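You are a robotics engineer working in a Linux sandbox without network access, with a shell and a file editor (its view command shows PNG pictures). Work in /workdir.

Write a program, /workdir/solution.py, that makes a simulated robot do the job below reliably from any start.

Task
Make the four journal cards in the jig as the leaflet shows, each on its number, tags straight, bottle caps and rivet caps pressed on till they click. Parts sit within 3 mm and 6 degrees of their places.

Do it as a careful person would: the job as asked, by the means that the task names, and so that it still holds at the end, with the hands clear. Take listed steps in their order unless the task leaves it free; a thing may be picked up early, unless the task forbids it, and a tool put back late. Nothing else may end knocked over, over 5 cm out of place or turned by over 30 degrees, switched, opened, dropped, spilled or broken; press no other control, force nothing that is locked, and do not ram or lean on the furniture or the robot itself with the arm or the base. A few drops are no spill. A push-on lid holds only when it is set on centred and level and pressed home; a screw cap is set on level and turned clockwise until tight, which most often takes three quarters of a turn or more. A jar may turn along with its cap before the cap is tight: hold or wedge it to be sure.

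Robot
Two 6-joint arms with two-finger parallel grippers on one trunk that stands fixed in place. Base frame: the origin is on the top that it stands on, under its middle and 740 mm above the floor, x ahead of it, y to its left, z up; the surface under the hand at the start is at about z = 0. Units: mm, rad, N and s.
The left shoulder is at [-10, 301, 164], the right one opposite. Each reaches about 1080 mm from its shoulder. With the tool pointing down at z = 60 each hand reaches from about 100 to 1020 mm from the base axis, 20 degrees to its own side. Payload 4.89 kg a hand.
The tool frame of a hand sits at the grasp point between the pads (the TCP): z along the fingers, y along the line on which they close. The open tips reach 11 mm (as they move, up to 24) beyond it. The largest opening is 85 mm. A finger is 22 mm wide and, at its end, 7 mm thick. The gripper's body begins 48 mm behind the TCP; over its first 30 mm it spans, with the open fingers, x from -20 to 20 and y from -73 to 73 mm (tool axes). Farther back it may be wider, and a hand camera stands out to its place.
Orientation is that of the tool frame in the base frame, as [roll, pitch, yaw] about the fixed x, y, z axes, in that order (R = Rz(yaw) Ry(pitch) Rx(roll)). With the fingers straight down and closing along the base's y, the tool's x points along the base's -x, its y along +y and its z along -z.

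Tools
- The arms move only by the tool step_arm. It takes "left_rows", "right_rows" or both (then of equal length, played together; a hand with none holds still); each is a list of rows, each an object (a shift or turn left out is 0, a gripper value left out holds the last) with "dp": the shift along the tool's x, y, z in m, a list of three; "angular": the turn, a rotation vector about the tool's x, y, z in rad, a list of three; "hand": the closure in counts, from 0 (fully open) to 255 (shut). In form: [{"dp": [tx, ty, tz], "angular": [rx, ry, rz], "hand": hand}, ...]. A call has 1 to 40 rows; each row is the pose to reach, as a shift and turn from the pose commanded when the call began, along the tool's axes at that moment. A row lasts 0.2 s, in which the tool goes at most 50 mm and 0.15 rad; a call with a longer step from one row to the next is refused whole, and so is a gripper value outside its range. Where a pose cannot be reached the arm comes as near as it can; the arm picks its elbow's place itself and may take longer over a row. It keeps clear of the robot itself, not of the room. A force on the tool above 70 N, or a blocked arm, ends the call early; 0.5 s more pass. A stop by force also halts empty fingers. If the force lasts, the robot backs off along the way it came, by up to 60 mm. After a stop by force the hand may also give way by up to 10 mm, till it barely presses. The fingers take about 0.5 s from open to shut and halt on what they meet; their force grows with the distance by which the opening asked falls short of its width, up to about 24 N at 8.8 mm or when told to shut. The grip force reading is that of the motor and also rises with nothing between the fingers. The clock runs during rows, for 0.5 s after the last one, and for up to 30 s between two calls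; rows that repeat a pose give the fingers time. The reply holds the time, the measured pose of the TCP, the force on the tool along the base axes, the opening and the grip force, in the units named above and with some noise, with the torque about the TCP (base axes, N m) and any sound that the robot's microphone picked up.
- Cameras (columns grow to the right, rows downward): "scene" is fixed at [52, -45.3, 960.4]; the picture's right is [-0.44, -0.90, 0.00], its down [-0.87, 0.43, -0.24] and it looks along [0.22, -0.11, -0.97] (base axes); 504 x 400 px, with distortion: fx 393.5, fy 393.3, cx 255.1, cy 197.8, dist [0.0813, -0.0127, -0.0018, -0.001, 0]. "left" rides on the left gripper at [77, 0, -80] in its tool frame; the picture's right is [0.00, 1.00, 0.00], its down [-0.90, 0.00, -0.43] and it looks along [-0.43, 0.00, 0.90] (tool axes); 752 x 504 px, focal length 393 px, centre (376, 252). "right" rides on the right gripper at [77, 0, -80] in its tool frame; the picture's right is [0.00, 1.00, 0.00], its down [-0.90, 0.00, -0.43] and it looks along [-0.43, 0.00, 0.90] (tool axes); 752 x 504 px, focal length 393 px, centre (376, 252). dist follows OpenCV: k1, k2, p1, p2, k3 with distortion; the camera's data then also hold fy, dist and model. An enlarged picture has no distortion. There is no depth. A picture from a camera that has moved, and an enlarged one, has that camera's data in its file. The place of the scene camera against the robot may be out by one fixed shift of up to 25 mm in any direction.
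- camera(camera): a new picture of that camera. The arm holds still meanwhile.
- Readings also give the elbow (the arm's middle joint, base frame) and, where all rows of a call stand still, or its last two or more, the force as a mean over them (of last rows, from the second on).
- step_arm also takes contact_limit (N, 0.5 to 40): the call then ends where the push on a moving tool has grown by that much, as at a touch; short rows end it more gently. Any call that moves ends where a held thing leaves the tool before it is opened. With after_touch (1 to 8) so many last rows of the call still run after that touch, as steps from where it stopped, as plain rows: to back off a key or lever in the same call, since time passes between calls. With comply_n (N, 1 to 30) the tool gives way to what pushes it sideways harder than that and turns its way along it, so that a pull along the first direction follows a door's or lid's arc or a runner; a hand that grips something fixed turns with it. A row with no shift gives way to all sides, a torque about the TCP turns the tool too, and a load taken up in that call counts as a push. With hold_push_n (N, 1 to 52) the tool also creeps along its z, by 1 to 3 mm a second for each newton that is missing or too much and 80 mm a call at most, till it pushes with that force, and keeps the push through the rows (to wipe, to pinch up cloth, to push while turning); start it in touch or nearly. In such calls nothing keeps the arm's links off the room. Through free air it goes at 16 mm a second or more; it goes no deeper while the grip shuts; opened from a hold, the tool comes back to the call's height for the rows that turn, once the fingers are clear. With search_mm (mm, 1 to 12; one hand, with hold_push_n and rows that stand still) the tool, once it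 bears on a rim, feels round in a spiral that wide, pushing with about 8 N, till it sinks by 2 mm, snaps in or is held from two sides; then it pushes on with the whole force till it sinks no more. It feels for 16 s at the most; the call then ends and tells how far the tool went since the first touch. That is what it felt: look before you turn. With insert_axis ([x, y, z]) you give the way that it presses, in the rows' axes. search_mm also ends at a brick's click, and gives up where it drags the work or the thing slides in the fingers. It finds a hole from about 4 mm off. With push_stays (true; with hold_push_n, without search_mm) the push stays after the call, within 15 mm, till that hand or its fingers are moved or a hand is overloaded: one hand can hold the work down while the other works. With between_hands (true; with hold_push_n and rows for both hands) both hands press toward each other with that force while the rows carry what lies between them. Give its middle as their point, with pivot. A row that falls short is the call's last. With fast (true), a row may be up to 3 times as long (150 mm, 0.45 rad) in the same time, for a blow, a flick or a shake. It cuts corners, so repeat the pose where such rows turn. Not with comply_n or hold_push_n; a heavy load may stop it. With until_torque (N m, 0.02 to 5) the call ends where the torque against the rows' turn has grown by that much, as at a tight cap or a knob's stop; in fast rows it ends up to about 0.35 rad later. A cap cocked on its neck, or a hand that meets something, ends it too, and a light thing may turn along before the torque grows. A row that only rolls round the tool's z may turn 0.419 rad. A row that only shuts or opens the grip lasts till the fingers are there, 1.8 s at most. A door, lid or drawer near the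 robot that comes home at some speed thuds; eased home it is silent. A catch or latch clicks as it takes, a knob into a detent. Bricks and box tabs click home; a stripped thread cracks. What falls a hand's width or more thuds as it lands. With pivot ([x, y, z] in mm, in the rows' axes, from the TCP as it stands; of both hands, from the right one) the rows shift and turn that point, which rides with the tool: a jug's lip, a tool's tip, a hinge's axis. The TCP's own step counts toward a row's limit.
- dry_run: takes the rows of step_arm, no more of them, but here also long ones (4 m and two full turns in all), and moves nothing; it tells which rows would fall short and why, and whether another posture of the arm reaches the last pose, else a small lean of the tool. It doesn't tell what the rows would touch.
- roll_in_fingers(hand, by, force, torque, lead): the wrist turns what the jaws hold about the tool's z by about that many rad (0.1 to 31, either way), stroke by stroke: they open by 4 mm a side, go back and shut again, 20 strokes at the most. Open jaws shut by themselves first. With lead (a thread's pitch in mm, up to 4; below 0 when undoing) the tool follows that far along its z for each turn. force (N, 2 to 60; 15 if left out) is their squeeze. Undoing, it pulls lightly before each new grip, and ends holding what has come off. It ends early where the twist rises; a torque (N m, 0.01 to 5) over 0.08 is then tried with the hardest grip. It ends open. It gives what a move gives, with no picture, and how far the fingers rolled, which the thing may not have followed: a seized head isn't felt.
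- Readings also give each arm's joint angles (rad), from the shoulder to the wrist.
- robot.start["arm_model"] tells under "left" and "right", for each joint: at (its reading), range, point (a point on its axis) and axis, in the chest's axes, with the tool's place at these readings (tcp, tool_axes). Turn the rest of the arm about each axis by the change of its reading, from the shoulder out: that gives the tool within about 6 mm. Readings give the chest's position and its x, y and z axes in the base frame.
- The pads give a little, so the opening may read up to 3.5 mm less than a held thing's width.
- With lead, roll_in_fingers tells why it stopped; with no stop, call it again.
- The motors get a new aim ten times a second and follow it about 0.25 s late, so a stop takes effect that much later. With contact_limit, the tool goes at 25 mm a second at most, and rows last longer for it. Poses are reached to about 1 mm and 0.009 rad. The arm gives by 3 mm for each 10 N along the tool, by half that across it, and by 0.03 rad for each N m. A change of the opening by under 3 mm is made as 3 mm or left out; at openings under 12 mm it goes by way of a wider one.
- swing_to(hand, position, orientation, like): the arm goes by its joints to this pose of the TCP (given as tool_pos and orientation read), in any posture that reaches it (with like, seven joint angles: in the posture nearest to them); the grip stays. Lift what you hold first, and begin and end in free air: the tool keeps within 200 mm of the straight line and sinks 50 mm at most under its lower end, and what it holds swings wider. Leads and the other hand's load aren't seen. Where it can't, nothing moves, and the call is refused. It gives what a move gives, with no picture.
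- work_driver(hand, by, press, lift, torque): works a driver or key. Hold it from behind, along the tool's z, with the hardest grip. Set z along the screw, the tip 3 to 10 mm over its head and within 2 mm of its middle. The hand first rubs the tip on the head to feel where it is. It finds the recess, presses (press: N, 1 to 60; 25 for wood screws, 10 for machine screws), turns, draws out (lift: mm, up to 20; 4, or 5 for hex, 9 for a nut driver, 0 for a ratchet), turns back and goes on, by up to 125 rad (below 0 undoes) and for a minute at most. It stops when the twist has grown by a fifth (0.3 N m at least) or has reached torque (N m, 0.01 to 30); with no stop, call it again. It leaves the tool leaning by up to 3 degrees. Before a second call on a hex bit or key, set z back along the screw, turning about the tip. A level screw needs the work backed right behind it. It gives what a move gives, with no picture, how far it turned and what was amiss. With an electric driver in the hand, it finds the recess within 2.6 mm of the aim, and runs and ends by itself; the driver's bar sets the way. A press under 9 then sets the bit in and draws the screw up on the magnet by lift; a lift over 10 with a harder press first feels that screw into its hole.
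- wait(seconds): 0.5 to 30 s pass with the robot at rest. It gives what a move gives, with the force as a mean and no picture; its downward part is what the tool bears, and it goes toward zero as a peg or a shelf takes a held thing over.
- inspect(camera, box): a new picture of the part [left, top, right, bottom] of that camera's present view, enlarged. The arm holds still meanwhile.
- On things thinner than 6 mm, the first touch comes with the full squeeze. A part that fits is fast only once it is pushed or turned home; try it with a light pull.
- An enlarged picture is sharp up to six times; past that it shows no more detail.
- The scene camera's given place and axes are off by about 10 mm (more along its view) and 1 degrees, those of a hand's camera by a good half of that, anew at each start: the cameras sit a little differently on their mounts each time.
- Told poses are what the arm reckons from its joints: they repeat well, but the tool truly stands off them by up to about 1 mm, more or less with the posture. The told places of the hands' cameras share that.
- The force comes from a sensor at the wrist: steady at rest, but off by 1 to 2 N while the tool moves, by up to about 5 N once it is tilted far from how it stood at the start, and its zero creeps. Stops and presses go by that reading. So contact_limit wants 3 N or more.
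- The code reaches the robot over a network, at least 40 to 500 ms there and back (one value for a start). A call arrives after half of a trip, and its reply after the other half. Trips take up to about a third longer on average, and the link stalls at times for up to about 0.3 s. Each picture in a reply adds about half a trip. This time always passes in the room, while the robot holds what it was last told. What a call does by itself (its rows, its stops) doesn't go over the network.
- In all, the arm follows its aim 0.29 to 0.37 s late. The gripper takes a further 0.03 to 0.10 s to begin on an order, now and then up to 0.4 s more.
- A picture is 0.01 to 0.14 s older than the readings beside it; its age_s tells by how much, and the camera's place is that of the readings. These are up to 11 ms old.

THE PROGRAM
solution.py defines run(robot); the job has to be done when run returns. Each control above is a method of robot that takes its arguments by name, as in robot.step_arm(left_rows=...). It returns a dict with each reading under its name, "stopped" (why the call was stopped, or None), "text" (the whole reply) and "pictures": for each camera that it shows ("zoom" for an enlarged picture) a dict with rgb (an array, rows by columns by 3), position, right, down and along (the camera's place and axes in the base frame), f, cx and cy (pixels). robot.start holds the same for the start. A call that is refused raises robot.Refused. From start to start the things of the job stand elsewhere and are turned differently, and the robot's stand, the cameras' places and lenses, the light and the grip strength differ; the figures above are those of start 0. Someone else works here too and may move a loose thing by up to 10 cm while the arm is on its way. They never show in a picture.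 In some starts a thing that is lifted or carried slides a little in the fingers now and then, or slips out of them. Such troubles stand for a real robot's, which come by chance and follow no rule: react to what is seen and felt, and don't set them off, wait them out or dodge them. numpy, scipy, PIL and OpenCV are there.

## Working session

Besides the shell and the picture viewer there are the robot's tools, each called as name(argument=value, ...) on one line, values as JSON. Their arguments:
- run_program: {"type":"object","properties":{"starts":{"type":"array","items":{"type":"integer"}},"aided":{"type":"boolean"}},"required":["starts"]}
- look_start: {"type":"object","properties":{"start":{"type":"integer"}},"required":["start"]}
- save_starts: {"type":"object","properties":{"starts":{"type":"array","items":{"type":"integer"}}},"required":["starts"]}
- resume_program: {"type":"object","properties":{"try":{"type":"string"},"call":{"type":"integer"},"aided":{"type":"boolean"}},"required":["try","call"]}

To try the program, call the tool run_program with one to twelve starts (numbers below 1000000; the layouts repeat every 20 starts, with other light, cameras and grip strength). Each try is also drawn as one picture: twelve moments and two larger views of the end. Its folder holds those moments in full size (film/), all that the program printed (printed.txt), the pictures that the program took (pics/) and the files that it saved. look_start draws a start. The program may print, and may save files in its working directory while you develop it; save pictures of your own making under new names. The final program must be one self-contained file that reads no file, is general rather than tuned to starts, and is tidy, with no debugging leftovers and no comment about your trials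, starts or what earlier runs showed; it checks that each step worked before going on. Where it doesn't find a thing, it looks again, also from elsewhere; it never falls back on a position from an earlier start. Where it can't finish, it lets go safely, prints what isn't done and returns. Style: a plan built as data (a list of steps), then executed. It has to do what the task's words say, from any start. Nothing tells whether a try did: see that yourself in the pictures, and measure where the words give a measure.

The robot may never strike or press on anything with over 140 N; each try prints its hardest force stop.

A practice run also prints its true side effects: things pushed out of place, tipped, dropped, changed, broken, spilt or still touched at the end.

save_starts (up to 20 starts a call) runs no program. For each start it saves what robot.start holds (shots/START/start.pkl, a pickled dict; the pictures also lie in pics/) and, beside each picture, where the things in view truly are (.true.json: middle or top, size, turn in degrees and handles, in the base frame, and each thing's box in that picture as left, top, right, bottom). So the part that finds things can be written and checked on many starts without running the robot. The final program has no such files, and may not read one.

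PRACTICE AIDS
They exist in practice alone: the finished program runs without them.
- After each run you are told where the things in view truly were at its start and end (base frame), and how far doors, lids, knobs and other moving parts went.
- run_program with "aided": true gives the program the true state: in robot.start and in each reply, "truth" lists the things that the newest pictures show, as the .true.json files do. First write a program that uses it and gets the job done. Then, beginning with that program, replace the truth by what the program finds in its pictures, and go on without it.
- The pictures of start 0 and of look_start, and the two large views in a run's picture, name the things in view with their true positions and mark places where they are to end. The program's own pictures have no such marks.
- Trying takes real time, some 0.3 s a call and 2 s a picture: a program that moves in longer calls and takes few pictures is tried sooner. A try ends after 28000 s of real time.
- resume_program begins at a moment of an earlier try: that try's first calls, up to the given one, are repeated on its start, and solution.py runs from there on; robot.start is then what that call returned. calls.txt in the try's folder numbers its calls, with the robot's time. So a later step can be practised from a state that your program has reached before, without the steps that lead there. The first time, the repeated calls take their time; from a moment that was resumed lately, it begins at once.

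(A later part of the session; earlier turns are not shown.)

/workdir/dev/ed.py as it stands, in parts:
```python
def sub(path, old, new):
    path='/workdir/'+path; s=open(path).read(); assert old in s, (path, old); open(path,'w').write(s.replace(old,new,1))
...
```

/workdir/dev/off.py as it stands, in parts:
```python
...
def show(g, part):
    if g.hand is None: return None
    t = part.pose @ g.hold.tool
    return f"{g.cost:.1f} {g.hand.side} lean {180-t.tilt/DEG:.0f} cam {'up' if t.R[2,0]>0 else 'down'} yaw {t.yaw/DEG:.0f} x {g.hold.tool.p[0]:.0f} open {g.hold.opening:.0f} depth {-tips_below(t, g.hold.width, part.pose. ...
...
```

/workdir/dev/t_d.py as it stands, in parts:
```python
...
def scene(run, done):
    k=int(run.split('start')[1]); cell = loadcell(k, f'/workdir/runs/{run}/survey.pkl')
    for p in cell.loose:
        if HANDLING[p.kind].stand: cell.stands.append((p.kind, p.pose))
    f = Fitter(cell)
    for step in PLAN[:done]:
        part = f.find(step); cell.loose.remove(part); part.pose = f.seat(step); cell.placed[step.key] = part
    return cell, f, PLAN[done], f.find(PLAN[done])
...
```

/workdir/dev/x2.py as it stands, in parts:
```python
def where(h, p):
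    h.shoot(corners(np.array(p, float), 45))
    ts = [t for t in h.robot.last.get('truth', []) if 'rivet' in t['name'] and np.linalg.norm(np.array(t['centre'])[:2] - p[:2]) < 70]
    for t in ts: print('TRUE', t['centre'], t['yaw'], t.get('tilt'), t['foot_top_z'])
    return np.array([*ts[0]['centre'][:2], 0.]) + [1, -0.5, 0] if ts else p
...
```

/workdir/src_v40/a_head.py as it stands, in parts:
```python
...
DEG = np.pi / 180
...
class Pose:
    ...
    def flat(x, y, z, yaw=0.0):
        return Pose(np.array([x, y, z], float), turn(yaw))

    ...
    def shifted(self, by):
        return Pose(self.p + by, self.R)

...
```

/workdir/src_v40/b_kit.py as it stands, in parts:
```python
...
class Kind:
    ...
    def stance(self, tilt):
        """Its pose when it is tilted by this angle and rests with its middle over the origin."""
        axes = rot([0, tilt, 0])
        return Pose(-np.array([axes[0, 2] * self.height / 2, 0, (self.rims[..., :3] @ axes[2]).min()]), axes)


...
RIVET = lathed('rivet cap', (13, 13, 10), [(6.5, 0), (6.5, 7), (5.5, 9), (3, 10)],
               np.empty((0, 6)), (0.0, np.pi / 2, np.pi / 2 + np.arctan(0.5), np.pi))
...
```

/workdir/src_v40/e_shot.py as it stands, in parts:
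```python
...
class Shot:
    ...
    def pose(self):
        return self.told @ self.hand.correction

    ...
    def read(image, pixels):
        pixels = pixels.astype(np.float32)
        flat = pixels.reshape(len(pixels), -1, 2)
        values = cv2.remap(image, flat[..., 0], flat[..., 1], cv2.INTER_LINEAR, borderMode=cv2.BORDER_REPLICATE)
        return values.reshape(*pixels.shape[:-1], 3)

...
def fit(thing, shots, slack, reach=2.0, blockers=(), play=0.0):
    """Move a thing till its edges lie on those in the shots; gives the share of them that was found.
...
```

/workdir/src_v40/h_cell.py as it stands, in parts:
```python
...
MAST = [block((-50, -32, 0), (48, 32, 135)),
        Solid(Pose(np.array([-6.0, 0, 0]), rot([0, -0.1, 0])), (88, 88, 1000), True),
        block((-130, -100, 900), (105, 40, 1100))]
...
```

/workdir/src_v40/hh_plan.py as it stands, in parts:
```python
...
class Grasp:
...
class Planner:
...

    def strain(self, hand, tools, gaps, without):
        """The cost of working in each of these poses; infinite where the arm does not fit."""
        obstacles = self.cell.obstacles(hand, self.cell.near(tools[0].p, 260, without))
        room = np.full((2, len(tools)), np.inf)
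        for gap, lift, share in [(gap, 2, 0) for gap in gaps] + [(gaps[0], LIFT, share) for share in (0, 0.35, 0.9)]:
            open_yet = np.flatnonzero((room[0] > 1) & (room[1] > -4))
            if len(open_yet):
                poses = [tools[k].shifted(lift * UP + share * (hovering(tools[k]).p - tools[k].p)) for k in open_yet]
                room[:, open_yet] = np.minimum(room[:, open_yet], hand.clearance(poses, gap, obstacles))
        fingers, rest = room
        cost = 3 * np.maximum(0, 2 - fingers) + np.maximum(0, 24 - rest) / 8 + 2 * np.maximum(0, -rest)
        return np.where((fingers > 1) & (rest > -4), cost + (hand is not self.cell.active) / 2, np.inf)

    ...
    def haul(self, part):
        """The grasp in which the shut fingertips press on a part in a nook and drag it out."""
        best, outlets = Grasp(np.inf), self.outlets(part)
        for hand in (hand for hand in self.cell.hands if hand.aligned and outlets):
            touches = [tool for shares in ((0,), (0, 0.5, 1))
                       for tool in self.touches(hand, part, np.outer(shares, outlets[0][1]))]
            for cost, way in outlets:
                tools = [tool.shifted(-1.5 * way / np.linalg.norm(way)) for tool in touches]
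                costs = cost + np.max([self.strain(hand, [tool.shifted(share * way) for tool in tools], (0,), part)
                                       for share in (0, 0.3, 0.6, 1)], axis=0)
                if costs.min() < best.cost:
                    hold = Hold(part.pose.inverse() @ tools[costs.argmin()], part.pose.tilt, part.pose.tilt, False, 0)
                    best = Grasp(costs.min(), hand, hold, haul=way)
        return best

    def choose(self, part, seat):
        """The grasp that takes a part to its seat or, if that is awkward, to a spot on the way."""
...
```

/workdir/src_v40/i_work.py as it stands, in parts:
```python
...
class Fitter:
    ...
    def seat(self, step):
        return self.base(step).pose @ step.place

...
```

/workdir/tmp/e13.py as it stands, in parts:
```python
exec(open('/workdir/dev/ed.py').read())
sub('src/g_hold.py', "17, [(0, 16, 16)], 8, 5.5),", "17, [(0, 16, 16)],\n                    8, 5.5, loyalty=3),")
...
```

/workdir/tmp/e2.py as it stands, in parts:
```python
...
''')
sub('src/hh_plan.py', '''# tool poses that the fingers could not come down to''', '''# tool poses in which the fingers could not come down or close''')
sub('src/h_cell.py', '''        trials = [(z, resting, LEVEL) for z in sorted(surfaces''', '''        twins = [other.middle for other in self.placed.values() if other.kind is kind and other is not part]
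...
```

```bash
cd /workdir && cat dev/ed.py && python - <<'E'
exec(open('/workdir/dev/ed.py').read())
sub('hh_plan.py', '''    def strain(self, hand, tools, gaps, without):
        """The cost of working in each of these poses; infinite where the arm does not fit."""
''', '''    def strain(self, hand, tools, gaps, without, needed=1):
        """The cost of working in each of these poses; infinite where the arm or the fingers lack the room needed."""
''')
sub('hh_plan.py', 'np.flatnonzero((room[0] > 1) & (room[1] > -4))', 'np.flatnonzero((room[0] > needed) & (room[1] > -4))')
sub('hh_plan.py', 'np.where((fingers > 1) & (rest > -4), cost', 'np.where((fingers > needed) & (rest > -4), cost')
sub('hh_plan.py', '''        """The grasp in which the shut fingertips press on a part in a nook and drag it out."""
        best, outlets = Grasp(np.inf), self.outlets(part)
''', '''        """The grasp in which the shut fingertips press on a part in a nook and drag it out.

        Each time that the part could not be got at, the fingers may go further into the margin round other things.
        """
        best, outlets, needed = Grasp(np.inf), self.outlets(part), 1 - 1.5 * np.clip(part.put_off, 0, 3)
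''')
sub('hh_plan.py', '''                costs = cost + np.max([self.strain(hand, [tool.shifted(share * way) for tool in tools], (0,), part)
                                       for share in (0, 0.3, 0.6, 1)], axis=0)
''', '''                stages = ([tool.shifted(share * way) for tool in tools] for share in (0, 0.3, 0.6, 1))
                costs = cost + np.max([self.strain(hand, stage, (0,), part, needed) for stage in stages], axis=0)
''')
E
cat > dev/t_x.py <<'E'
exec(open('/workdir/dev/t_d.py').read().split("if __name__")[0])
cell, f, step, part = scene('039_start152', 18)
x,y,tilt,yaw = eval(sys.argv[1])
for off in (0,1,2,3):
    part.pose = Pose.flat(x, y, 0, yaw*DEG) @ RIVET.stance(tilt*DEG); part.rough=False; part.put_off=off
    try: g=f.planner.choose(part, f.seat(step)); print(sys.argv[1], off, show(g, part)); break
    except Trouble: pass
else: print(sys.argv[1], 'FAIL')
E
nproc; python - <<'E'
exec(open('/workdir/dev/t_d.py').read().split("if __name__")[0])
cell, f, step, part = scene('039_start152', 18)
s=cell.tall[len(MAST)]; print('wall', s.pose @ [-200,0,0], s.pose.yaw/DEG, 'back', cell.tall[len(MAST)+2].pose.p[0]-cell.tall[len(MAST)+2].size[0]/2)
E
for a in 554,-350,0,0 554,-347,0,0 554,-344,0,0 575,-348,0,0 600,-348,0,0 600,-340,0,0 554,-350,90,0 554,-350,90,90 630,-350,0,0 660,-360,0,0 690,-400,0,0 545,-340,0,0; do echo $a; done | OMP_NUM_THREADS=1 xargs -P 4 -n1 python dev/t_x.py
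```

```text
def sub(path, old, new):
    path='/workdir/'+path; s=open(path).read(); assert old in s, (path, old); open(path,'w').write(s.replace(old,new,1))
def between(path, a, b, new):
    path='/workdir/'+path; s=open(path).read(); i=s.index(a); j=s.index(b,i) if b else len(s); open(path,'w').write(s[:i]+new+s[j:])
2
wall [ 399.   -539.64    0.  ] -90.0 back 723.9274696384605
554,-344,0,0 FAIL
575,-348,0,0 FAIL
554,-347,0,0 FAIL
554,-350,0,0 FAIL
600,-348,0,0 FAIL
554,-350,90,0 FAIL
600,-340,0,0 FAIL
554,-350,90,90 FAIL
660,-360,0,0 0 14.6 left lean 55 cam down yaw -82 x -15 open 0 depth 15.5 HAUL [-115.91  -31.06    0.  ]
690,-400,0,0 FAIL
630,-350,0,0 FAIL
545,-340,0,0 FAILTraceback (most recent call last):
  File "<stdin>", line 2, in <module>
  File "<string>", line 2, in sub
FileNotFoundError: [Errno 2] No such file or directory: '/workdir/hh_plan.py'
```

```bash
cd /workdir && python - <<'E'
exec(open('/workdir/dev/ed.py').read())
F='src/hh_plan.py'
sub(F, '''    def strain(self, hand, tools, gaps, without):
        """The cost of working in each of these poses; infinite where the arm does not fit."""
''', '''    def strain(self, hand, tools, gaps, without, needed=1):
        """The cost of working in each of these poses; infinite where the arm or the fingers lack the room needed."""
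''')
sub(F, 'np.flatnonzero((room[0] > 1) & (room[1] > -4))', 'np.flatnonzero((room[0] > needed) & (room[1] > -4))')
sub(F, 'np.where((fingers > 1) & (rest > -4), cost', 'np.where((fingers > needed) & (rest > -4), cost')
sub(F, '''        """The grasp in which the shut fingertips press on a part in a nook and drag it out."""
        best, outlets = Grasp(np.inf), self.outlets(part)
''', '''        """The grasp in which the shut fingertips press on a part in a nook and drag it out.

        Each time that the part could not be got at, the fingers may go further into the margin round other things.
        """
        best, outlets, needed = Grasp(np.inf), self.outlets(part), 1 - 1.5 * np.clip(part.put_off, 0, 3)
''')
sub(F, '''                costs = cost + np.max([self.strain(hand, [tool.shifted(share * way) for tool in tools], (0,), part)
                                       for share in (0, 0.3, 0.6, 1)], axis=0)
''', '''                stages = ([tool.shifted(share * way) for tool in tools] for share in (0, 0.3, 0.6, 1))
                costs = cost + np.max([self.strain(hand, stage, (0,), part, needed) for stage in stages], axis=0)
''')
E
time (for a in 554,-350,0,0 554,-347,0,0 554,-344,0,0 575,-348,0,0 600,-348,0,0 600,-340,0,0 554,-350,90,0 554,-350,90,90 630,-350,0,0 690,-400,0,0 545,-340,0,0; do echo $a; done | OMP_NUM_THREADS=1 xargs -P 2 -n1 python dev/t_x.py)
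```

```text
554,-350,0,0 1 10.0 right lean 41 cam down yaw 81 x -9 open 0 depth 14.1 HAUL [-34.64 -20.     0.  ]
554,-347,0,0 3 20.4 right lean 37 cam up yaw -99 x -8 open 0 depth 13.7 HAUL [-20.   -34.64   0.  ]
575,-348,0,0 1 16.1 left lean 51 cam down yaw 125 x -7 open 0 depth 15.0 HAUL [-57.96 -15.53   0.  ]
554,-344,0,0 FAIL
600,-348,0,0 FAIL
600,-340,0,0 FAIL
554,-350,90,0 1 8.8 right lean 38 cam down yaw 80 x -31 open 0 depth 10.3 HAUL [-57.96 -15.53   0.  ]
554,-350,90,90 1 9.5 right lean 38 cam down yaw 80 x -31 open 0 depth 10.3 HAUL [-34.64 -20.     0.  ]
690,-400,0,0 FAIL
630,-350,0,0 FAIL
545,-340,0,0 FAIL
real	4m11.114s
user	7m17.650s
sys	0m14.004s
```

```bash
cd /workdir && ./build.sh && cat build.sh && cat dev/sum.py
```

```text
2199 solution.py
#!/bin/bash
cd /workdir; if [ "$1" = final ]; then cat src/*.py > solution.py; else cat src/*.py dev/dbg.py > solution.py; [ -n "$1" ] && echo "INJECT = $1" >> solution.py; fi; python -c "import solution" && wc -l solution.py
import sys,glob,re
for r in sorted(glob.glob(f'/workdir/runs/{sys.argv[1]}_*')):
    L=open(r+'/log.txt').read().split('\n'); print(r.split('/')[-1])
    steps=[]; cur=None
    for l in L:
        m=re.match(r'\[(\d+) (\d+)s\] (.*)',l)
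        if not m: continue
        n,t,x=int(m[1]),int(m[2]),m[3].strip()
        if x.startswith('== FAILED'): cur and cur['ev'].append('**'+x[3:70]); continue
        if x.startswith('==') and not (x.startswith('== card') and 'review' in x and cur and not cur['name'].endswith('review') and 'rivet cap on card 9' not in cur['name']):
            cur=dict(name=x[3:],n=n,ev=[]); steps.append(cur)
        elif cur:
            cur['end']=n
            e=None
            if 'INJECTED' in x: e='INJ'
            elif 'LANDED' in x: e=re.sub(r'.*?(\[.*?\]) yaw (\S+) tilt (\S+).*',r'\1t\3',x).replace('.0','').replace(' ','')
            elif 'TROUBLE' in x: e={'Dropped':'drop'}.get(x.split()[2], re.sub(r'the |rivet cap|bottle cap|daisy \w+|tag|card \d| on | their | way | to ','',x[18:].split('|')[0]).strip()[:22])
            elif 'dragged' in x: e='drag'
            elif 'landing' in x: e='relay'
            elif 'search failed' in x: e='nosearch'
            elif 'STOP' in x and 'left the' not in x: e=x[:40]
            if e and (not cur['ev'] or cur['ev'][-1]!=e): cur['ev'].append(e)
    for s in steps:
        if s['ev']: print(f"  {s['n']}-{s.get('end')} {s['name']}:", '; '.join(s['ev'])[:int(sys.argv[2]) if len(sys.argv)>2 else 230])
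```

run_program(starts=[212,230,231,232,233,234,235,236,237,238,239,240])

```text
start 212: the program ran to its end; ended at 1034 s after 569 calls; force stops 0; side effects: none; picture: runs/041_start212/film.png
truly, at the start (base frame, mm): number eight card middle [371.0, 137.0, 23.0], turned -90.0 degrees; yellow daisy middle [296.0, -358.0, 19.0], turned -87.0 degrees; wish tag middle [439.0, 126.0, 19.0], turned -90.0 degrees; number five card middle [285.0, 137.0, 23.0], turned -90.0 degrees; white daisy middle [432.0, -351.0, 19.0], turned -87.0 degrees; wish tag middle [439.0, 36.0, 19.0], turned -90.0 degrees; number three card middle [371.0, 25.0, 23.0], turned -90.0 degrees; orange daisy middle [228.0, -361.0, 19.0], turned -87.0 degrees; wish tag middle [489.0, 126.0, 19.0], turned -90.0 degrees; number nine card middle [285.0, 25.0, 23.0], turned -90.0 degrees; pink daisy middle [364.0, -354.0, 19.0], turned -87.0 degrees; wish tag middle [489.0, 36.0, 19.0], turned -90.0 degrees; navy bottle cap middle [231.0, -427.0, 19.0], turned -87.0 degrees; brass rivet cap middle [173.0, -199.0, 5.0], turned -7.0 degrees; navy bottle cap middle [299.0, -424.0, 19.0], turned -87.0 degrees; brass rivet cap middle [593.0, -434.0, 5.0], turned 72.0 degrees
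truly, at the end (base frame, mm): number eight card middle [382.0, -105.0, 26.0], turned -90.0 degrees; yellow daisy middle [381.0, -85.0, 25.0], turned -89.0 degrees; wish tag middle [274.0, -127.0, 25.0], turned -90.0 degrees; number five card middle [381.0, -215.0, 26.0], turned -90.0 degrees; white daisy middle [381.0, -194.0, 25.0], turned -89.0 degrees; wish tag middle [366.0, -128.0, 25.0], turned -89.0 degrees; number three card middle [289.0, -104.0, 26.0], turned -90.0 degrees; orange daisy middle [289.0, -84.0, 25.0], turned -90.0 degrees; wish tag middle [275.0, -237.0, 25.0], turned -90.0 degrees; number nine card middle [290.0, -214.0, 26.0], turned -90.0 degrees; pink daisy middle [289.0, -194.0, 25.0], turned -90.0 degrees; wish tag middle [366.0, -238.0, 25.0], turned -91.0 degrees; navy bottle cap middle [290.0, -194.0, 30.0], turned -90.0 degrees; brass rivet cap middle [367.0, -116.0, 31.0], turned -90.0 degrees; navy bottle cap middle [289.0, -84.0, 30.0], turned -89.0 degrees; brass rivet cap middle [274.0, -115.0, 31.0], turned 119.0 degrees
All four cards are made.
troubles 0 real 675

start 230: the program ran to its end; ended at 1050 s after 569 calls; force stops 0; side effects: none; picture: runs/041_start230/film.png
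truly, at the start (base frame, mm): number eight card middle [337.0, -139.0, 23.0], turned -91.0 degrees; yellow daisy middle [316.0, -637.0, 19.0], turned -90.0 degrees; wish tag middle [405.0, -152.0, 19.0], turned -91.0 degrees; number five card middle [251.0, -138.0, 23.0], turned -91.0 degrees; white daisy middle [452.0, -637.0, 19.0], turned -90.0 degrees; wish tag middle [403.0, -242.0, 19.0], turned -91.0 degrees; number three card middle [334.0, -251.0, 23.0], turned -91.0 degrees; orange daisy middle [248.0, -637.0, 19.0], turned -90.0 degrees; wish tag middle [455.0, -153.0, 19.0], turned -91.0 degrees; number nine card middle [249.0, -250.0, 23.0], turned -91.0 degrees; pink daisy middle [384.0, -637.0, 19.0], turned -90.0 degrees; wish tag middle [453.0, -243.0, 19.0], turned -91.0 degrees; navy bottle cap middle [248.0, -703.0, 19.0], turned -90.0 degrees; brass rivet cap middle [495.0, -532.0, 5.0], turned 148.0 degrees; navy bottle cap middle [316.0, -703.0, 19.0], turned -90.0 degrees; brass rivet cap middle [423.0, -769.0, 14.0], turned 41.0 degrees
truly, at the end (base frame, mm): number eight card middle [382.0, -405.0, 26.0], turned -90.0 degrees; yellow daisy middle [381.0, -385.0, 25.0], turned -91.0 degrees; wish tag middle [274.0, -427.0, 25.0], turned -90.0 degrees; number five card middle [381.0, -515.0, 26.0], turned -90.0 degrees; white daisy middle [382.0, -495.0, 25.0], turned -90.0 degrees; wish tag middle [366.0, -428.0, 25.0], turned -90.0 degrees; number three card middle [289.0, -404.0, 26.0], turned -90.0 degrees; orange daisy middle [290.0, -384.0, 25.0], turned -90.0 degrees; wish tag middle [274.0, -538.0, 25.0], turned -89.0 degrees; number nine card middle [289.0, -515.0, 26.0], turned -90.0 degrees; pink daisy middle [290.0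, -494.0, 25.0], turned -91.0 degrees; wish tag middle [366.0, -537.0, 25.0], turned -92.0 degrees; navy bottle cap middle [290.0, -384.0, 30.0], turned -90.0 degrees; brass rivet cap middle [367.0, -416.0, 31.0], turned 54.0 degrees; navy bottle cap middle [381.0, -495.0, 30.0], turned -89.0 degrees; brass rivet cap middle [366.0, -526.0, 31.0], turned -49.0 degrees
Mishap: rivet cap on card 9 (the right arm has no free way).
All four cards are made.
troubles 1 real 673

start 231: the program ran to its end; ended at 1132 s after 580 calls; force stops 0; side effects: none; picture: runs/041_start231/film.png
truly, at the start (base frame, mm): number eight card middle [355.0, -151.0, 23.0], turned -88.0 degrees; yellow daisy middle [316.0, -637.0, 19.0], turned -90.0 degrees; wish tag middle [423.0, -160.0, 19.0], turned -88.0 degrees; number five card middle [269.0, -154.0, 23.0], turned -88.0 degrees; white daisy middle [452.0, -637.0, 19.0], turned -90.0 degrees; wish tag middle [426.0, -250.0, 19.0], turned -88.0 degrees; number three card middle [359.0, -263.0, 23.0], turned -88.0 degrees; wish tag middle [473.0, -159.0, 19.0], turned -88.0 degrees; number nine card middle [273.0, -266.0, 23.0], turned -88.0 degrees; pink daisy middle [384.0, -637.0, 19.0], turned -90.0 degrees; wish tag middle [476.0, -249.0, 19.0], turned -88.0 degrees; brass rivet cap middle [465.0, -583.0, 5.0], turned 103.0 degrees; navy bottle cap middle [316.0, -703.0, 19.0], turned -90.0 degrees; navy bottle cap middle [384.0, -703.0, 19.0], turned -90.0 degrees; brass rivet cap middle [483.0, -483.0, 5.0], turned 142.0 degrees; navy bottle cap middle [452.0, -703.0, 19.0], turned -90.0 degrees
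truly, at the end (base frame, mm): number eight card middle [382.0, -404.0, 26.0], turned -90.0 degrees; yellow daisy middle [382.0, -383.0, 25.0], turned -90.0 degrees; wish tag middle [274.0, -427.0, 25.0], turned -92.0 degrees; number five card middle [382.0, -514.0, 26.0], turned -90.0 degrees; white daisy middle [382.0, -494.0, 25.0], turned -90.0 degrees; wish tag middle [366.0, -427.0, 25.0], turned -90.0 degrees; number three card middle [290.0, -405.0, 26.0], turned -90.0 degrees; orange daisy middle [290.0, -384.0, 25.0], turned -89.0 degrees; wish tag middle [275.0, -538.0, 25.0], turned -90.0 degrees; number nine card middle [289.0, -515.0, 26.0], turned -90.0 degrees; pink daisy middle [289.0, -494.0, 25.0], turned -90.0 degrees; wish tag middle [366.0, -537.0, 25.0], turned -89.0 degrees; navy bottle cap middle [290.0, -385.0, 30.0], turned -163.0 degrees; brass rivet cap middle [367.0, -525.0, 31.0], turned 9.0 degrees; navy bottle cap middle [382.0, -494.0, 30.0], turned -90.0 degrees; brass rivet cap middle [274.0, -526.0, 31.0], turned 93.0 degrees
Mishap: bottle cap on card 3 (the bottle cap is not in the fingers).
All four cards are made.
troubles 5 real 712

start 232: the program ran to its end; ended at 1245 s after 611 calls; force stops 0; side effects: none; picture: runs/041_start232/film.png
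truly, at the start (base frame, mm): number eight card middle [371.0, 137.0, 23.0], turned -90.0 degrees; yellow daisy middle [296.0, -358.0, 19.0], turned -87.0 degrees; wish tag middle [439.0, 126.0, 19.0], turned -90.0 degrees; white daisy middle [432.0, -351.0, 19.0], turned -87.0 degrees; wish tag middle [439.0, 36.0, 19.0], turned -90.0 degrees; number three card middle [371.0, 25.0, 23.0], turned -90.0 degrees; orange daisy middle [228.0, -361.0, 19.0], turned -87.0 degrees; wish tag middle [489.0, 126.0, 19.0], turned -90.0 degrees; number nine card middle [285.0, 25.0, 23.0], turned -90.0 degrees; pink daisy middle [364.0, -354.0, 19.0], turned -87.0 degrees; wish tag middle [489.0, 36.0, 19.0], turned -90.0 degrees; navy bottle cap middle [231.0, -427.0, 19.0], turned -87.0 degrees; brass rivet cap middle [173.0, -199.0, 5.0], turned -7.0 degrees; navy bottle cap middle [299.0, -424.0, 19.0], turned -87.0 degrees; brass rivet cap middle [593.0, -434.0, 5.0], turned 72.0 degrees; navy bottle cap middle [367.0, -420.0, 19.0], turned -87.0 degrees
truly, at the end (base frame, mm): number eight card middle [381.0, -105.0, 26.0], turned -90.0 degrees; yellow daisy middle [381.0, -85.0, 25.0], turned -90.0 degrees; wish tag middle [274.0, -127.0, 25.0], turned -90.0 degrees; number five card middle [381.0, -214.0, 26.0], turned -90.0 degrees; white daisy middle [381.0, -194.0, 25.0], turned -89.0 degrees; wish tag middle [366.0, -128.0, 25.0], turned -89.0 degrees; number three card middle [289.0, -104.0, 26.0], turned -90.0 degrees; orange daisy middle [289.0, -83.0, 25.0], turned -91.0 degrees; wish tag middle [274.0, -238.0, 25.0], turned -90.0 degrees; number nine card middle [290.0, -215.0, 26.0], turned -90.0 degrees; pink daisy middle [290.0, -195.0, 25.0],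 turned -91.0 degrees; wish tag middle [365.0, -238.0, 25.0], turned -92.0 degrees; navy bottle cap middle [290.0, -195.0, 30.0], turned -91.0 degrees; brass rivet cap middle [366.0, -116.0, 31.0], turned -95.0 degrees; navy bottle cap middle [289.0, -84.0, 30.0], turned -93.0 degrees; brass rivet cap middle [274.0, -115.0, 31.0], turned 112.0 degrees
Mishap: card 9 (the card 9 is not in the fingers).
All four cards are made.
troubles 4 real 782

start 233: the program ran to its end; ended at 1213 s after 595 calls; force stops 0; side effects: none; picture: runs/041_start233/film.png
truly, at the start (base frame, mm): number eight card middle [343.0, -154.0, 23.0], turned -96.0 degrees; yellow daisy middle [276.0, -631.0, 19.0], turned -89.0 degrees; wish tag middle [410.0, -172.0, 19.0], turned -96.0 degrees; number five card middle [257.0, -145.0, 23.0], turned -96.0 degrees; white daisy middle [412.0, -627.0, 19.0], turned -89.0 degrees; wish tag middle [400.0, -261.0, 19.0], turned -96.0 degrees; number three card middle [332.0, -265.0, 23.0], turned -96.0 degrees; orange daisy middle [209.0, -632.0, 19.0], turned -89.0 degrees; wish tag middle [459.0, -177.0, 19.0], turned -96.0 degrees; number nine card middle [246.0, -256.0, 23.0], turned -96.0 degrees; pink daisy middle [344.0, -629.0, 19.0], turned -89.0 degrees; wish tag middle [450.0, -266.0, 19.0], turned -96.0 degrees; navy bottle cap middle [210.0, -698.0, 19.0], turned -89.0 degrees; brass rivet cap middle [411.0, -801.0, 5.0], turned -41.0 degrees; navy bottle cap middle [278.0, -697.0, 19.0], turned -89.0 degrees; brass rivet cap middle [318.0, -747.0, 14.0], turned 31.0 degrees
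truly, at the end (base frame, mm): number eight card middle [382.0, -405.0, 26.0], turned -90.0 degrees; yellow daisy middle [382.0, -384.0, 25.0], turned -91.0 degrees; wish tag middle [274.0, -428.0, 25.0], turned -91.0 degrees; number five card middle [382.0, -515.0, 26.0], turned -90.0 degrees; white daisy middle [382.0, -495.0, 25.0], turned -90.0 degrees; wish tag middle [366.0, -428.0, 25.0], turned -91.0 degrees; number three card middle [290.0, -405.0, 26.0], turned -90.0 degrees; orange daisy middle [290.0, -385.0, 25.0], turned -90.0 degrees; wish tag middle [274.0, -538.0, 25.0], turned -91.0 degrees; number nine card middle [289.0, -514.0, 26.0], turned -90.0 degrees; pink daisy middle [290.0, -494.0, 25.0], turned -90.0 degrees; wish tag middle [366.0, -538.0, 25.0], turned -90.0 degrees; navy bottle cap middle [289.0, -494.0, 30.0], turned -90.0 degrees; brass rivet cap middle [367.0, -526.0, 31.0], turned -125.0 degrees; navy bottle cap middle [290.0, -385.0, 30.0], turned -90.0 degrees; brass rivet cap middle [367.0, -416.0, 31.0], turned -55.0 degrees
All four cards are made.
troubles 0 real 748

start 234: the program ran to its end; ended at 1216 s after 635 calls; force stops 0; side effects: none; picture: runs/041_start234/film.png
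truly, at the start (base frame, mm): yellow daisy middle [316.0, -637.0, 19.0], turned -90.0 degrees; wish tag middle [389.0, -163.0, 19.0], turned -92.0 degrees; number five card middle [236.0, -148.0, 23.0], turned -92.0 degrees; white daisy middle [452.0, -637.0, 19.0], turned -90.0 degrees; wish tag middle [387.0, -253.0, 19.0], turned -92.0 degrees; number three card middle [318.0, -262.0, 23.0], turned -92.0 degrees; orange daisy middle [248.0, -637.0, 19.0], turned -90.0 degrees; wish tag middle [439.0, -165.0, 19.0], turned -92.0 degrees; number nine card middle [232.0, -260.0, 23.0], turned -92.0 degrees; pink daisy middle [384.0, -637.0, 19.0], turned -90.0 degrees; wish tag middle [437.0, -255.0, 19.0], turned -92.0 degrees; navy bottle cap middle [248.0, -703.0, 19.0], turned -90.0 degrees; brass rivet cap middle [631.0, -759.0, 5.0], turned -12.0 degrees; navy bottle cap middle [316.0, -703.0, 19.0], turned -90.0 degrees; brass rivet cap middle [97.0, -611.0, 5.0], turned 71.0 degrees; navy bottle cap middle [384.0, -703.0, 19.0], turned -90.0 degrees
truly, at the end (base frame, mm): number eight card middle [382.0, -405.0, 26.0], turned -90.0 degrees; yellow daisy middle [382.0, -385.0, 25.0], turned -90.0 degrees; wish tag middle [274.0, -428.0, 25.0], turned -90.0 degrees; number five card middle [382.0, -515.0, 26.0], turned -90.0 degrees; white daisy middle [381.0, -495.0, 25.0], turned -91.0 degrees; wish tag middle [367.0, -428.0, 25.0], turned -90.0 degrees; number three card middle [290.0, -405.0, 26.0], turned -90.0 degrees; orange daisy middle [290.0, -385.0, 25.0], turned -91.0 degrees; wish tag middle [274.0, -538.0, 25.0], turned -91.0 degrees; number nine card middle [290.0, -515.0, 26.0], turned -90.0 degrees; pink daisy middle [290.0, -494.0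, 25.0], turned -89.0 degrees; wish tag middle [367.0, -538.0, 25.0], turned -90.0 degrees; navy bottle cap middle [290.0, -385.0, 30.0], turned -89.0 degrees; brass rivet cap middle [275.0, -526.0, 31.0], turned -166.0 degrees; navy bottle cap middle [382.0, -495.0, 30.0], turned -91.0 degrees; brass rivet cap middle [367.0, -416.0, 31.0], turned 143.0 degrees
Mishap: daisy on card 5 (the daisy white does not go down into its place).
All four cards are made.
troubles 1 real 807

start 235: the program ran to its end; ended at 2297 s after 898 calls; force stops 0; side effects: none; picture: runs/041_start235/film.png
truly, at the start (base frame, mm): number eight card middle [350.0, 156.0, 23.0], turned -91.0 degrees; yellow daisy middle [301.0, -323.0, 19.0], turned -92.0 degrees; wish tag middle [418.0, 144.0, 19.0], turned -91.0 degrees; number five card middle [264.0, 157.0, 23.0], turned -91.0 degrees; white daisy middle [437.0, -329.0, 19.0], turned -92.0 degrees; wish tag middle [416.0, 54.0, 19.0], turned -91.0 degrees; number three card middle [348.0, 44.0, 23.0], turned -91.0 degrees; orange daisy middle [233.0, -321.0, 19.0], turned -92.0 degrees; wish tag middle [468.0, 143.0, 19.0], turned -91.0 degrees; number nine card middle [262.0, 45.0, 23.0], turned -91.0 degrees; pink daisy middle [369.0, -326.0, 19.0], turned -92.0 degrees; wish tag middle [466.0, 53.0, 19.0], turned -91.0 degrees; navy bottle cap middle [231.0, -387.0, 19.0], turned -92.0 degrees; brass rivet cap middle [612.0, -435.0, 5.0], turned 159.0 degrees; navy bottle cap middle [299.0, -389.0, 19.0], turned -92.0 degrees; brass rivet cap middle [226.0, -210.0, 5.0], turned 42.0 degrees
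truly, at the end (base frame, mm): number eight card middle [382.0, -104.0, 26.0], turned -90.0 degrees; yellow daisy middle [382.0, -84.0, 25.0], turned -90.0 degrees; wish tag middle [273.0, -128.0, 25.0], turned -93.0 degrees; number five card middle [382.0, -215.0, 26.0], turned -90.0 degrees; white daisy middle [381.0, -194.0, 25.0], turned -89.0 degrees; wish tag middle [367.0, -127.0, 25.0], turned -89.0 degrees; number three card middle [289.0, -105.0, 26.0], turned -90.0 degrees; orange daisy middle [289.0, -85.0, 25.0], turned -90.0 degrees; wish tag middle [274.0, -238.0, 25.0], turned -89.0 degrees; number nine card middle [289.0, -215.0, 26.0], turned -90.0 degrees; pink daisy middle [289.0, -195.0, 25.0], turned -91.0 degrees; wish tag middle [367.0, -238.0, 25.0], turned -90.0 degrees; navy bottle cap middle [289.0, -195.0, 30.0], turned -90.0 degrees; brass rivet cap middle [612.0, -435.0, 5.0], turned 159.0 degrees; navy bottle cap middle [289.0, -85.0, 30.0], turned -90.0 degrees; brass rivet cap middle [367.0, -115.0, 31.0], turned 76.0 degrees
Mishap: rivet cap on card 9 (the fingertips did not come down on the rivet cap).
Mishap: rivet cap on card 9 (the fingertips did not come down on the rivet cap).
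Mishap: rivet cap on card 9 (the fingertips did not come down on the rivet cap).
Mishap: rivet cap on card 9 (the fingertips did not come down on the rivet cap).
Mishap: rivet cap on card 9 (the fingertips did not come down on the rivet cap).
Mishap: rivet cap on card 9 (the fingertips did not come down on the rivet cap).
Mishap: rivet cap on card 9 (the fingertips did not come down on the rivet cap).
Mishap: rivet cap on card 9 (the fingertips did not come down on the rivet cap).
Mishap: rivet cap on card 9 (the fingertips did not come down on the rivet cap).
Mishap: rivet cap on card 9 (the fingertips did not come down on the rivet cap).
Mishap: rivet cap on card 9 (the fingertips did not come down on the rivet cap).
Mishap: rivet cap on card 9 (the fingertips did not come down on the rivet cap).
Mishap: rivet cap on card 9 (the fingertips did not come down on the rivet cap).
Mishap: rivet cap on card 9 (the fingertips did not come down on the rivet cap).
Mishap: rivet cap on card 9 (the fingertips did not come down on the rivet cap).
Mishap: rivet cap on card 9 (the fingertips did not come down on the rivet cap).
Mishap: rivet cap on card 9 (the fingertips did not come down on the rivet cap).
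Mishap: rivet cap on card 9 (the fingertips did not come down on the rivet cap).
Mishap: rivet cap on card 9 (the fingertips did not come down on the rivet cap).
Mishap: rivet cap on card 9 (the fingertips did not come down on the rivet cap).
Mishap: rivet cap on card 9 (the fingertips did not come down on the rivet cap).
Mishap: rivet cap on card 9 (the fingertips did not come down on the rivet cap).
Mishap: rivet cap on card 9 (the fingertips did not come down on the rivet cap).
Mishap: rivet cap on card 9 (the fingertips did not come down on the rivet cap).
Not done: rivet cap on card 9 (the fingertips did not come down on the rivet cap).
troubles 24 real 1612

start 236: the program ran to its end; ended at 1030 s after 580 calls; force stops 0; side effects: none; picture: runs/041_start236/film.png
truly, at the start (base frame, mm): number eight card middle [355.0, 161.0, 23.0], turned -93.0 degrees; yellow daisy middle [280.0, -354.0, 19.0], turned -81.0 degrees; wish tag middle [422.0, 146.0, 19.0], turned -93.0 degrees; number five card middle [269.0, 165.0, 23.0], turned -93.0 degrees; white daisy middle [415.0, -333.0, 19.0], turned -81.0 degrees; wish tag middle [417.0, 56.0, 19.0], turned -93.0 degrees; number three card middle [349.0, 49.0, 23.0], turned -93.0 degrees; orange daisy middle [213.0, -364.0, 19.0], turned -81.0 degrees; wish tag middle [472.0, 144.0, 19.0], turned -93.0 degrees; number nine card middle [263.0, 54.0, 23.0], turned -93.0 degrees; pink daisy middle [347.0, -343.0, 19.0], turned -81.0 degrees; wish tag middle [467.0, 54.0, 19.0], turned -93.0 degrees; navy bottle cap middle [223.0, -429.0, 19.0], turned -81.0 degrees; brass rivet cap middle [169.0, -149.0, 5.0], turned -61.0 degrees; navy bottle cap middle [290.0, -419.0, 19.0],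 turned -81.0 degrees; brass rivet cap middle [492.0, -325.0, 5.0], turned 111.0 degrees
truly, at the end (base frame, mm): number eight card middle [381.0, -104.0, 26.0], turned -90.0 degrees; yellow daisy middle [381.0, -84.0, 25.0], turned -89.0 degrees; wish tag middle [274.0, -127.0, 25.0], turned -91.0 degrees; number five card middle [382.0, -214.0, 26.0], turned -90.0 degrees; white daisy middle [382.0, -194.0, 25.0], turned -90.0 degrees; wish tag middle [367.0, -127.0, 25.0], turned -89.0 degrees; number three card middle [289.0, -104.0, 26.0], turned -90.0 degrees; orange daisy middle [289.0, -84.0, 25.0], turned -60.0 degrees; wish tag middle [275.0, -238.0, 25.0], turned -89.0 degrees; number nine card middle [289.0, -215.0, 26.0], turned -90.0 degrees; pink daisy middle [290.0, -195.0, 25.0], turned -91.0 degrees; wish tag middle [367.0, -237.0, 25.0], turned -89.0 degrees; navy bottle cap middle [289.0, -195.0, 30.0], turned -92.0 degrees; brass rivet cap middle [274.0, -115.0, 31.0], turned -146.0 degrees; navy bottle cap middle [289.0, -84.0, 30.0], turned -88.0 degrees; brass rivet cap middle [274.0, -226.0, 31.0], turned 24.0 degrees
Mishap: rivet cap on card 3 (the fingers did not close squarely on the rivet cap).
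Mishap: rivet cap on card 3 (the rivet cap is not where it was).
All four cards are made.
troubles 2 real 652

start 237: the program ran to its end; ended at 1080 s after 601 calls; force stops 0; side effects: none; picture: runs/041_start237/film.png
truly, at the start (base frame, mm): number eight card middle [342.0, 156.0, 23.0], turned -91.0 degrees; yellow daisy middle [316.0, -337.0, 19.0], turned -90.0 degrees; wish tag middle [409.0, 144.0, 19.0], turned -91.0 degrees; number five card middle [256.0, 157.0, 23.0], turned -91.0 degrees; white daisy middle [452.0, -337.0, 19.0], turned -90.0 degrees; wish tag middle [408.0, 54.0, 19.0], turned -91.0 degrees; number three card middle [340.0, 44.0, 23.0], turned -91.0 degrees; orange daisy middle [248.0, -337.0, 19.0], turned -90.0 degrees; wish tag middle [459.0, 143.0, 19.0], turned -91.0 degrees; number nine card middle [254.0, 45.0, 23.0], turned -91.0 degrees; pink daisy middle [384.0, -337.0, 19.0], turned -90.0 degrees; wish tag middle [458.0, 53.0, 19.0], turned -91.0 degrees; navy bottle cap middle [248.0, -403.0, 19.0], turned -90.0 degrees; brass rivet cap middle [463.0, -218.0, 5.0], turned 99.0 degrees; navy bottle cap middle [316.0, -403.0, 19.0], turned -90.0 degrees; brass rivet cap middle [191.0, -171.0, 5.0], turned -12.0 degrees
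truly, at the end (base frame, mm): number eight card middle [381.0, -104.0, 26.0], turned -90.0 degrees; yellow daisy middle [381.0, -85.0, 25.0], turned -90.0 degrees; wish tag middle [274.0, -127.0, 25.0], turned -90.0 degrees; number five card middle [382.0, -214.0, 26.0], turned -90.0 degrees; white daisy middle [381.0, -195.0, 25.0], turned -90.0 degrees; wish tag middle [366.0, -127.0, 25.0], turned -91.0 degrees; number three card middle [289.0, -105.0, 26.0], turned -90.0 degrees; orange daisy middle [289.0, -85.0, 25.0], turned -90.0 degrees; wish tag middle [274.0, -237.0, 25.0], turned -92.0 degrees; number nine card middle [290.0, -214.0, 26.0], turned -90.0 degrees; pink daisy middle [289.0, -194.0, 25.0], turned -91.0 degrees; wish tag middle [366.0, -238.0, 25.0], turned -90.0 degrees; navy bottle cap middle [289.0, -85.0, 30.0], turned -90.0 degrees; brass rivet cap middle [366.0, -115.0, 31.0], turned 6.0 degrees; navy bottle cap middle [381.0, -194.0, 30.0], turned -90.0 degrees; brass rivet cap middle [367.0, -225.0, 31.0], turned -101.0 degrees
Mishap: rivet cap on card 8 (the fingers did not close squarely on the rivet cap).
Mishap: rivet cap on card 8 (the rivet cap is not where it was).
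All four cards are made.
troubles 2 real 711

start 238: the program ran to its end; ended at 1301 s after 661 calls; force stops 0; side effects: none; picture: runs/041_start238/film.png
truly, at the start (base frame, mm): number eight card middle [368.0, 151.0, 23.0], turned -92.0 degrees; yellow daisy middle [316.0, -337.0, 19.0], turned -90.0 degrees; wish tag middle [436.0, 137.0, 19.0], turned -92.0 degrees; number five card middle [282.0, 153.0, 23.0], turned -92.0 degrees; white daisy middle [452.0, -337.0, 19.0], turned -90.0 degrees; wish tag middle [433.0, 47.0, 19.0], turned -92.0 degrees; number three card middle [364.0, 39.0, 23.0], turned -92.0 degrees; orange daisy middle [248.0, -337.0, 19.0], turned -90.0 degrees; wish tag middle [486.0, 136.0, 19.0], turned -92.0 degrees; number nine card middle [278.0, 41.0, 23.0], turned -92.0 degrees; pink daisy middle [384.0, -337.0, 19.0], turned -90.0 degrees; wish tag middle [483.0, 46.0, 19.0], turned -92.0 degrees; navy bottle cap middle [248.0, -403.0, 19.0], turned -90.0 degrees; brass rivet cap middle [285.0, -454.0, 14.0], turned 28.0 degrees; navy bottle cap middle [316.0, -403.0, 19.0], turned -90.0 degrees; brass rivet cap middle [454.0, -507.0, 5.0], turned 173.0 degrees
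truly, at the end (base frame, mm): number eight card middle [382.0, -104.0, 26.0], turned -90.0 degrees; yellow daisy middle [382.0, -84.0, 25.0], turned -90.0 degrees; wish tag middle [274.0, -128.0, 25.0], turned -90.0 degrees; number five card middle [381.0, -214.0, 26.0], turned -90.0 degrees; white daisy middle [381.0, -194.0, 25.0], turned -90.0 degrees; wish tag middle [367.0, -126.0, 25.0], turned -90.0 degrees; number three card middle [290.0, -105.0, 26.0], turned -90.0 degrees; orange daisy middle [289.0, -85.0, 25.0], turned -91.0 degrees; wish tag middle [274.0, -237.0, 25.0], turned -90.0 degrees; number nine card middle [289.0, -215.0, 26.0], turned -90.0 degrees; pink daisy middle [289.0, -195.0, 25.0], turned -91.0 degrees; wish tag middle [367.0, -237.0, 25.0], turned -90.0 degrees; navy bottle cap middle [290.0, -85.0, 30.0], turned -91.0 degrees; brass rivet cap middle [275.0, -116.0, 31.0], turned -62.0 degrees; navy bottle cap middle [381.0, -194.0, 30.0], turned -91.0 degrees; brass rivet cap middle [274.0, -226.0, 31.0], turned 86.0 degrees
Mishap: card 8 (the card 8 is not in the fingers).
Mishap: card 9 (the card 9 is not in the fingers).
Mishap: rivet cap on card 8 (the fingers did not close squarely on the rivet cap).
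Mishap: rivet cap on card 8 (the rivet cap is not where it was).
All four cards are made.
troubles 11 real 838

start 239: the program ran to its end; ended at 1318 s after 683 calls; force stops 0; side effects: none; picture: runs/041_start239/film.png
truly, at the start (base frame, mm): number eight card middle [338.0, 146.0, 23.0], turned -93.0 degrees; yellow daisy middle [322.0, -346.0, 19.0], turned -91.0 degrees; wish tag middle [406.0, 132.0, 19.0], turned -93.0 degrees; number five card middle [252.0, 150.0, 23.0], turned -93.0 degrees; white daisy middle [458.0, -348.0, 19.0], turned -91.0 degrees; wish tag middle [402.0, 42.0, 19.0], turned -93.0 degrees; number three card middle [333.0, 35.0, 23.0], turned -93.0 degrees; orange daisy middle [254.0, -345.0, 19.0], turned -91.0 degrees; wish tag middle [456.0, 130.0, 19.0], turned -93.0 degrees; number nine card middle [247.0, 38.0, 23.0], turned -93.0 degrees; pink daisy middle [390.0, -347.0, 19.0], turned -91.0 degrees; wish tag middle [452.0, 40.0, 19.0], turned -93.0 degrees; navy bottle cap middle [253.0, -411.0, 19.0], turned -91.0 degrees; brass rivet cap middle [147.0, -124.0, 5.0], turned -132.0 degrees; navy bottle cap middle [321.0, -412.0, 19.0], turned -91.0 degrees; brass rivet cap middle [478.0, -476.0, 14.0], turned -137.0 degrees
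truly, at the end (base frame, mm): number eight card middle [381.0, -105.0, 26.0], turned -90.0 degrees; yellow daisy middle [381.0, -85.0, 25.0], turned -89.0 degrees; wish tag middle [274.0, -128.0, 25.0], turned -90.0 degrees; number five card middle [382.0, -214.0, 26.0], turned -90.0 degrees; white daisy middle [382.0, -193.0, 25.0], turned -90.0 degrees; wish tag middle [365.0, -127.0, 25.0], turned -92.0 degrees; number three card middle [289.0, -104.0, 26.0], turned -90.0 degrees; orange daisy middle [290.0, -84.0, 25.0], turned -90.0 degrees; wish tag middle [274.0, -237.0, 25.0], turned -91.0 degrees; number nine card middle [289.0, -214.0, 26.0], turned -90.0 degrees; pink daisy middle [289.0, -194.0, 25.0], turned -90.0 degrees; wish tag middle [366.0, -237.0, 25.0], turned -92.0 degrees; navy bottle cap middle [289.0, -84.0, 30.0], turned -90.0 degrees; brass rivet cap middle [274.0, -225.0, 31.0], turned 140.0 degrees; navy bottle cap middle [382.0, -194.0, 30.0], turned -93.0 degrees; brass rivet cap middle [367.0, -225.0, 31.0], turned -81.0 degrees
Mishap: rivet cap on card 3 (the fingertips did not come down on the rivet cap).
Mishap: rivet cap on card 3 (the rivet cap is not where it was).
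All four cards are made.
troubles 2 real 942

start 240: the program ran to its end; ended at 1051 s after 549 calls; force stops 0; side effects: none; picture: runs/041_start240/film.png
truly, at the start (base frame, mm): number eight card middle [284.0, 146.0, 23.0], turned -83.0 degrees; yellow daisy middle [316.0, -337.0, 19.0], turned -90.0 degrees; wish tag middle [353.0, 143.0, 19.0], turned -83.0 degrees; number five card middle [198.0, 136.0, 23.0], turned -83.0 degrees; white daisy middle [452.0, -337.0, 19.0], turned -90.0 degrees; wish tag middle [363.0, 54.0, 19.0], turned -83.0 degrees; number three card middle [297.0, 35.0, 23.0], turned -83.0 degrees; orange daisy middle [248.0, -337.0, 19.0], turned -90.0 degrees; wish tag middle [402.0, 149.0, 19.0], turned -83.0 degrees; number nine card middle [211.0, 25.0, 23.0], turned -83.0 degrees; pink daisy middle [384.0, -337.0, 19.0], turned -90.0 degrees; wish tag middle [413.0, 60.0, 19.0], turned -83.0 degrees; navy bottle cap middle [248.0, -403.0, 19.0], turned -90.0 degrees; brass rivet cap middle [285.0, -440.0, 14.0], turned -152.0 degrees; navy bottle cap middle [316.0, -403.0, 19.0], turned -90.0 degrees; brass rivet cap middle [290.0, -507.0, 5.0], turned -166.0 degrees
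truly, at the end (base frame, mm): number eight card middle [382.0, -104.0, 26.0], turned -90.0 degrees; yellow daisy middle [381.0, -84.0, 25.0], turned -90.0 degrees; wish tag middle [275.0, -128.0, 25.0], turned -90.0 degrees; number five card middle [381.0, -215.0, 26.0], turned -90.0 degrees; white daisy middle [382.0, -195.0, 25.0], turned -90.0 degrees; wish tag middle [366.0, -127.0, 25.0], turned -92.0 degrees; number three card middle [290.0, -105.0, 26.0], turned -90.0 degrees; orange daisy middle [290.0, -84.0, 25.0], turned -90.0 degrees; wish tag middle [275.0, -238.0, 25.0], turned -90.0 degrees; number nine card middle [290.0, -215.0, 26.0], turned -90.0 degrees; pink daisy middle [289.0, -195.0, 25.0], turned -90.0 degrees; wish tag middle [367.0, -237.0, 25.0], turned -90.0 degrees; navy bottle cap middle [290.0, -85.0, 30.0], turned -89.0 degrees; brass rivet cap middle [275.0, -116.0, 31.0], turned 108.0 degrees; navy bottle cap middle [381.0, -195.0, 30.0], turned -90.0 degrees; brass rivet cap middle [275.0, -226.0, 31.0], turned 104.0 degrees
All four cards are made.
troubles 0 real 691
```

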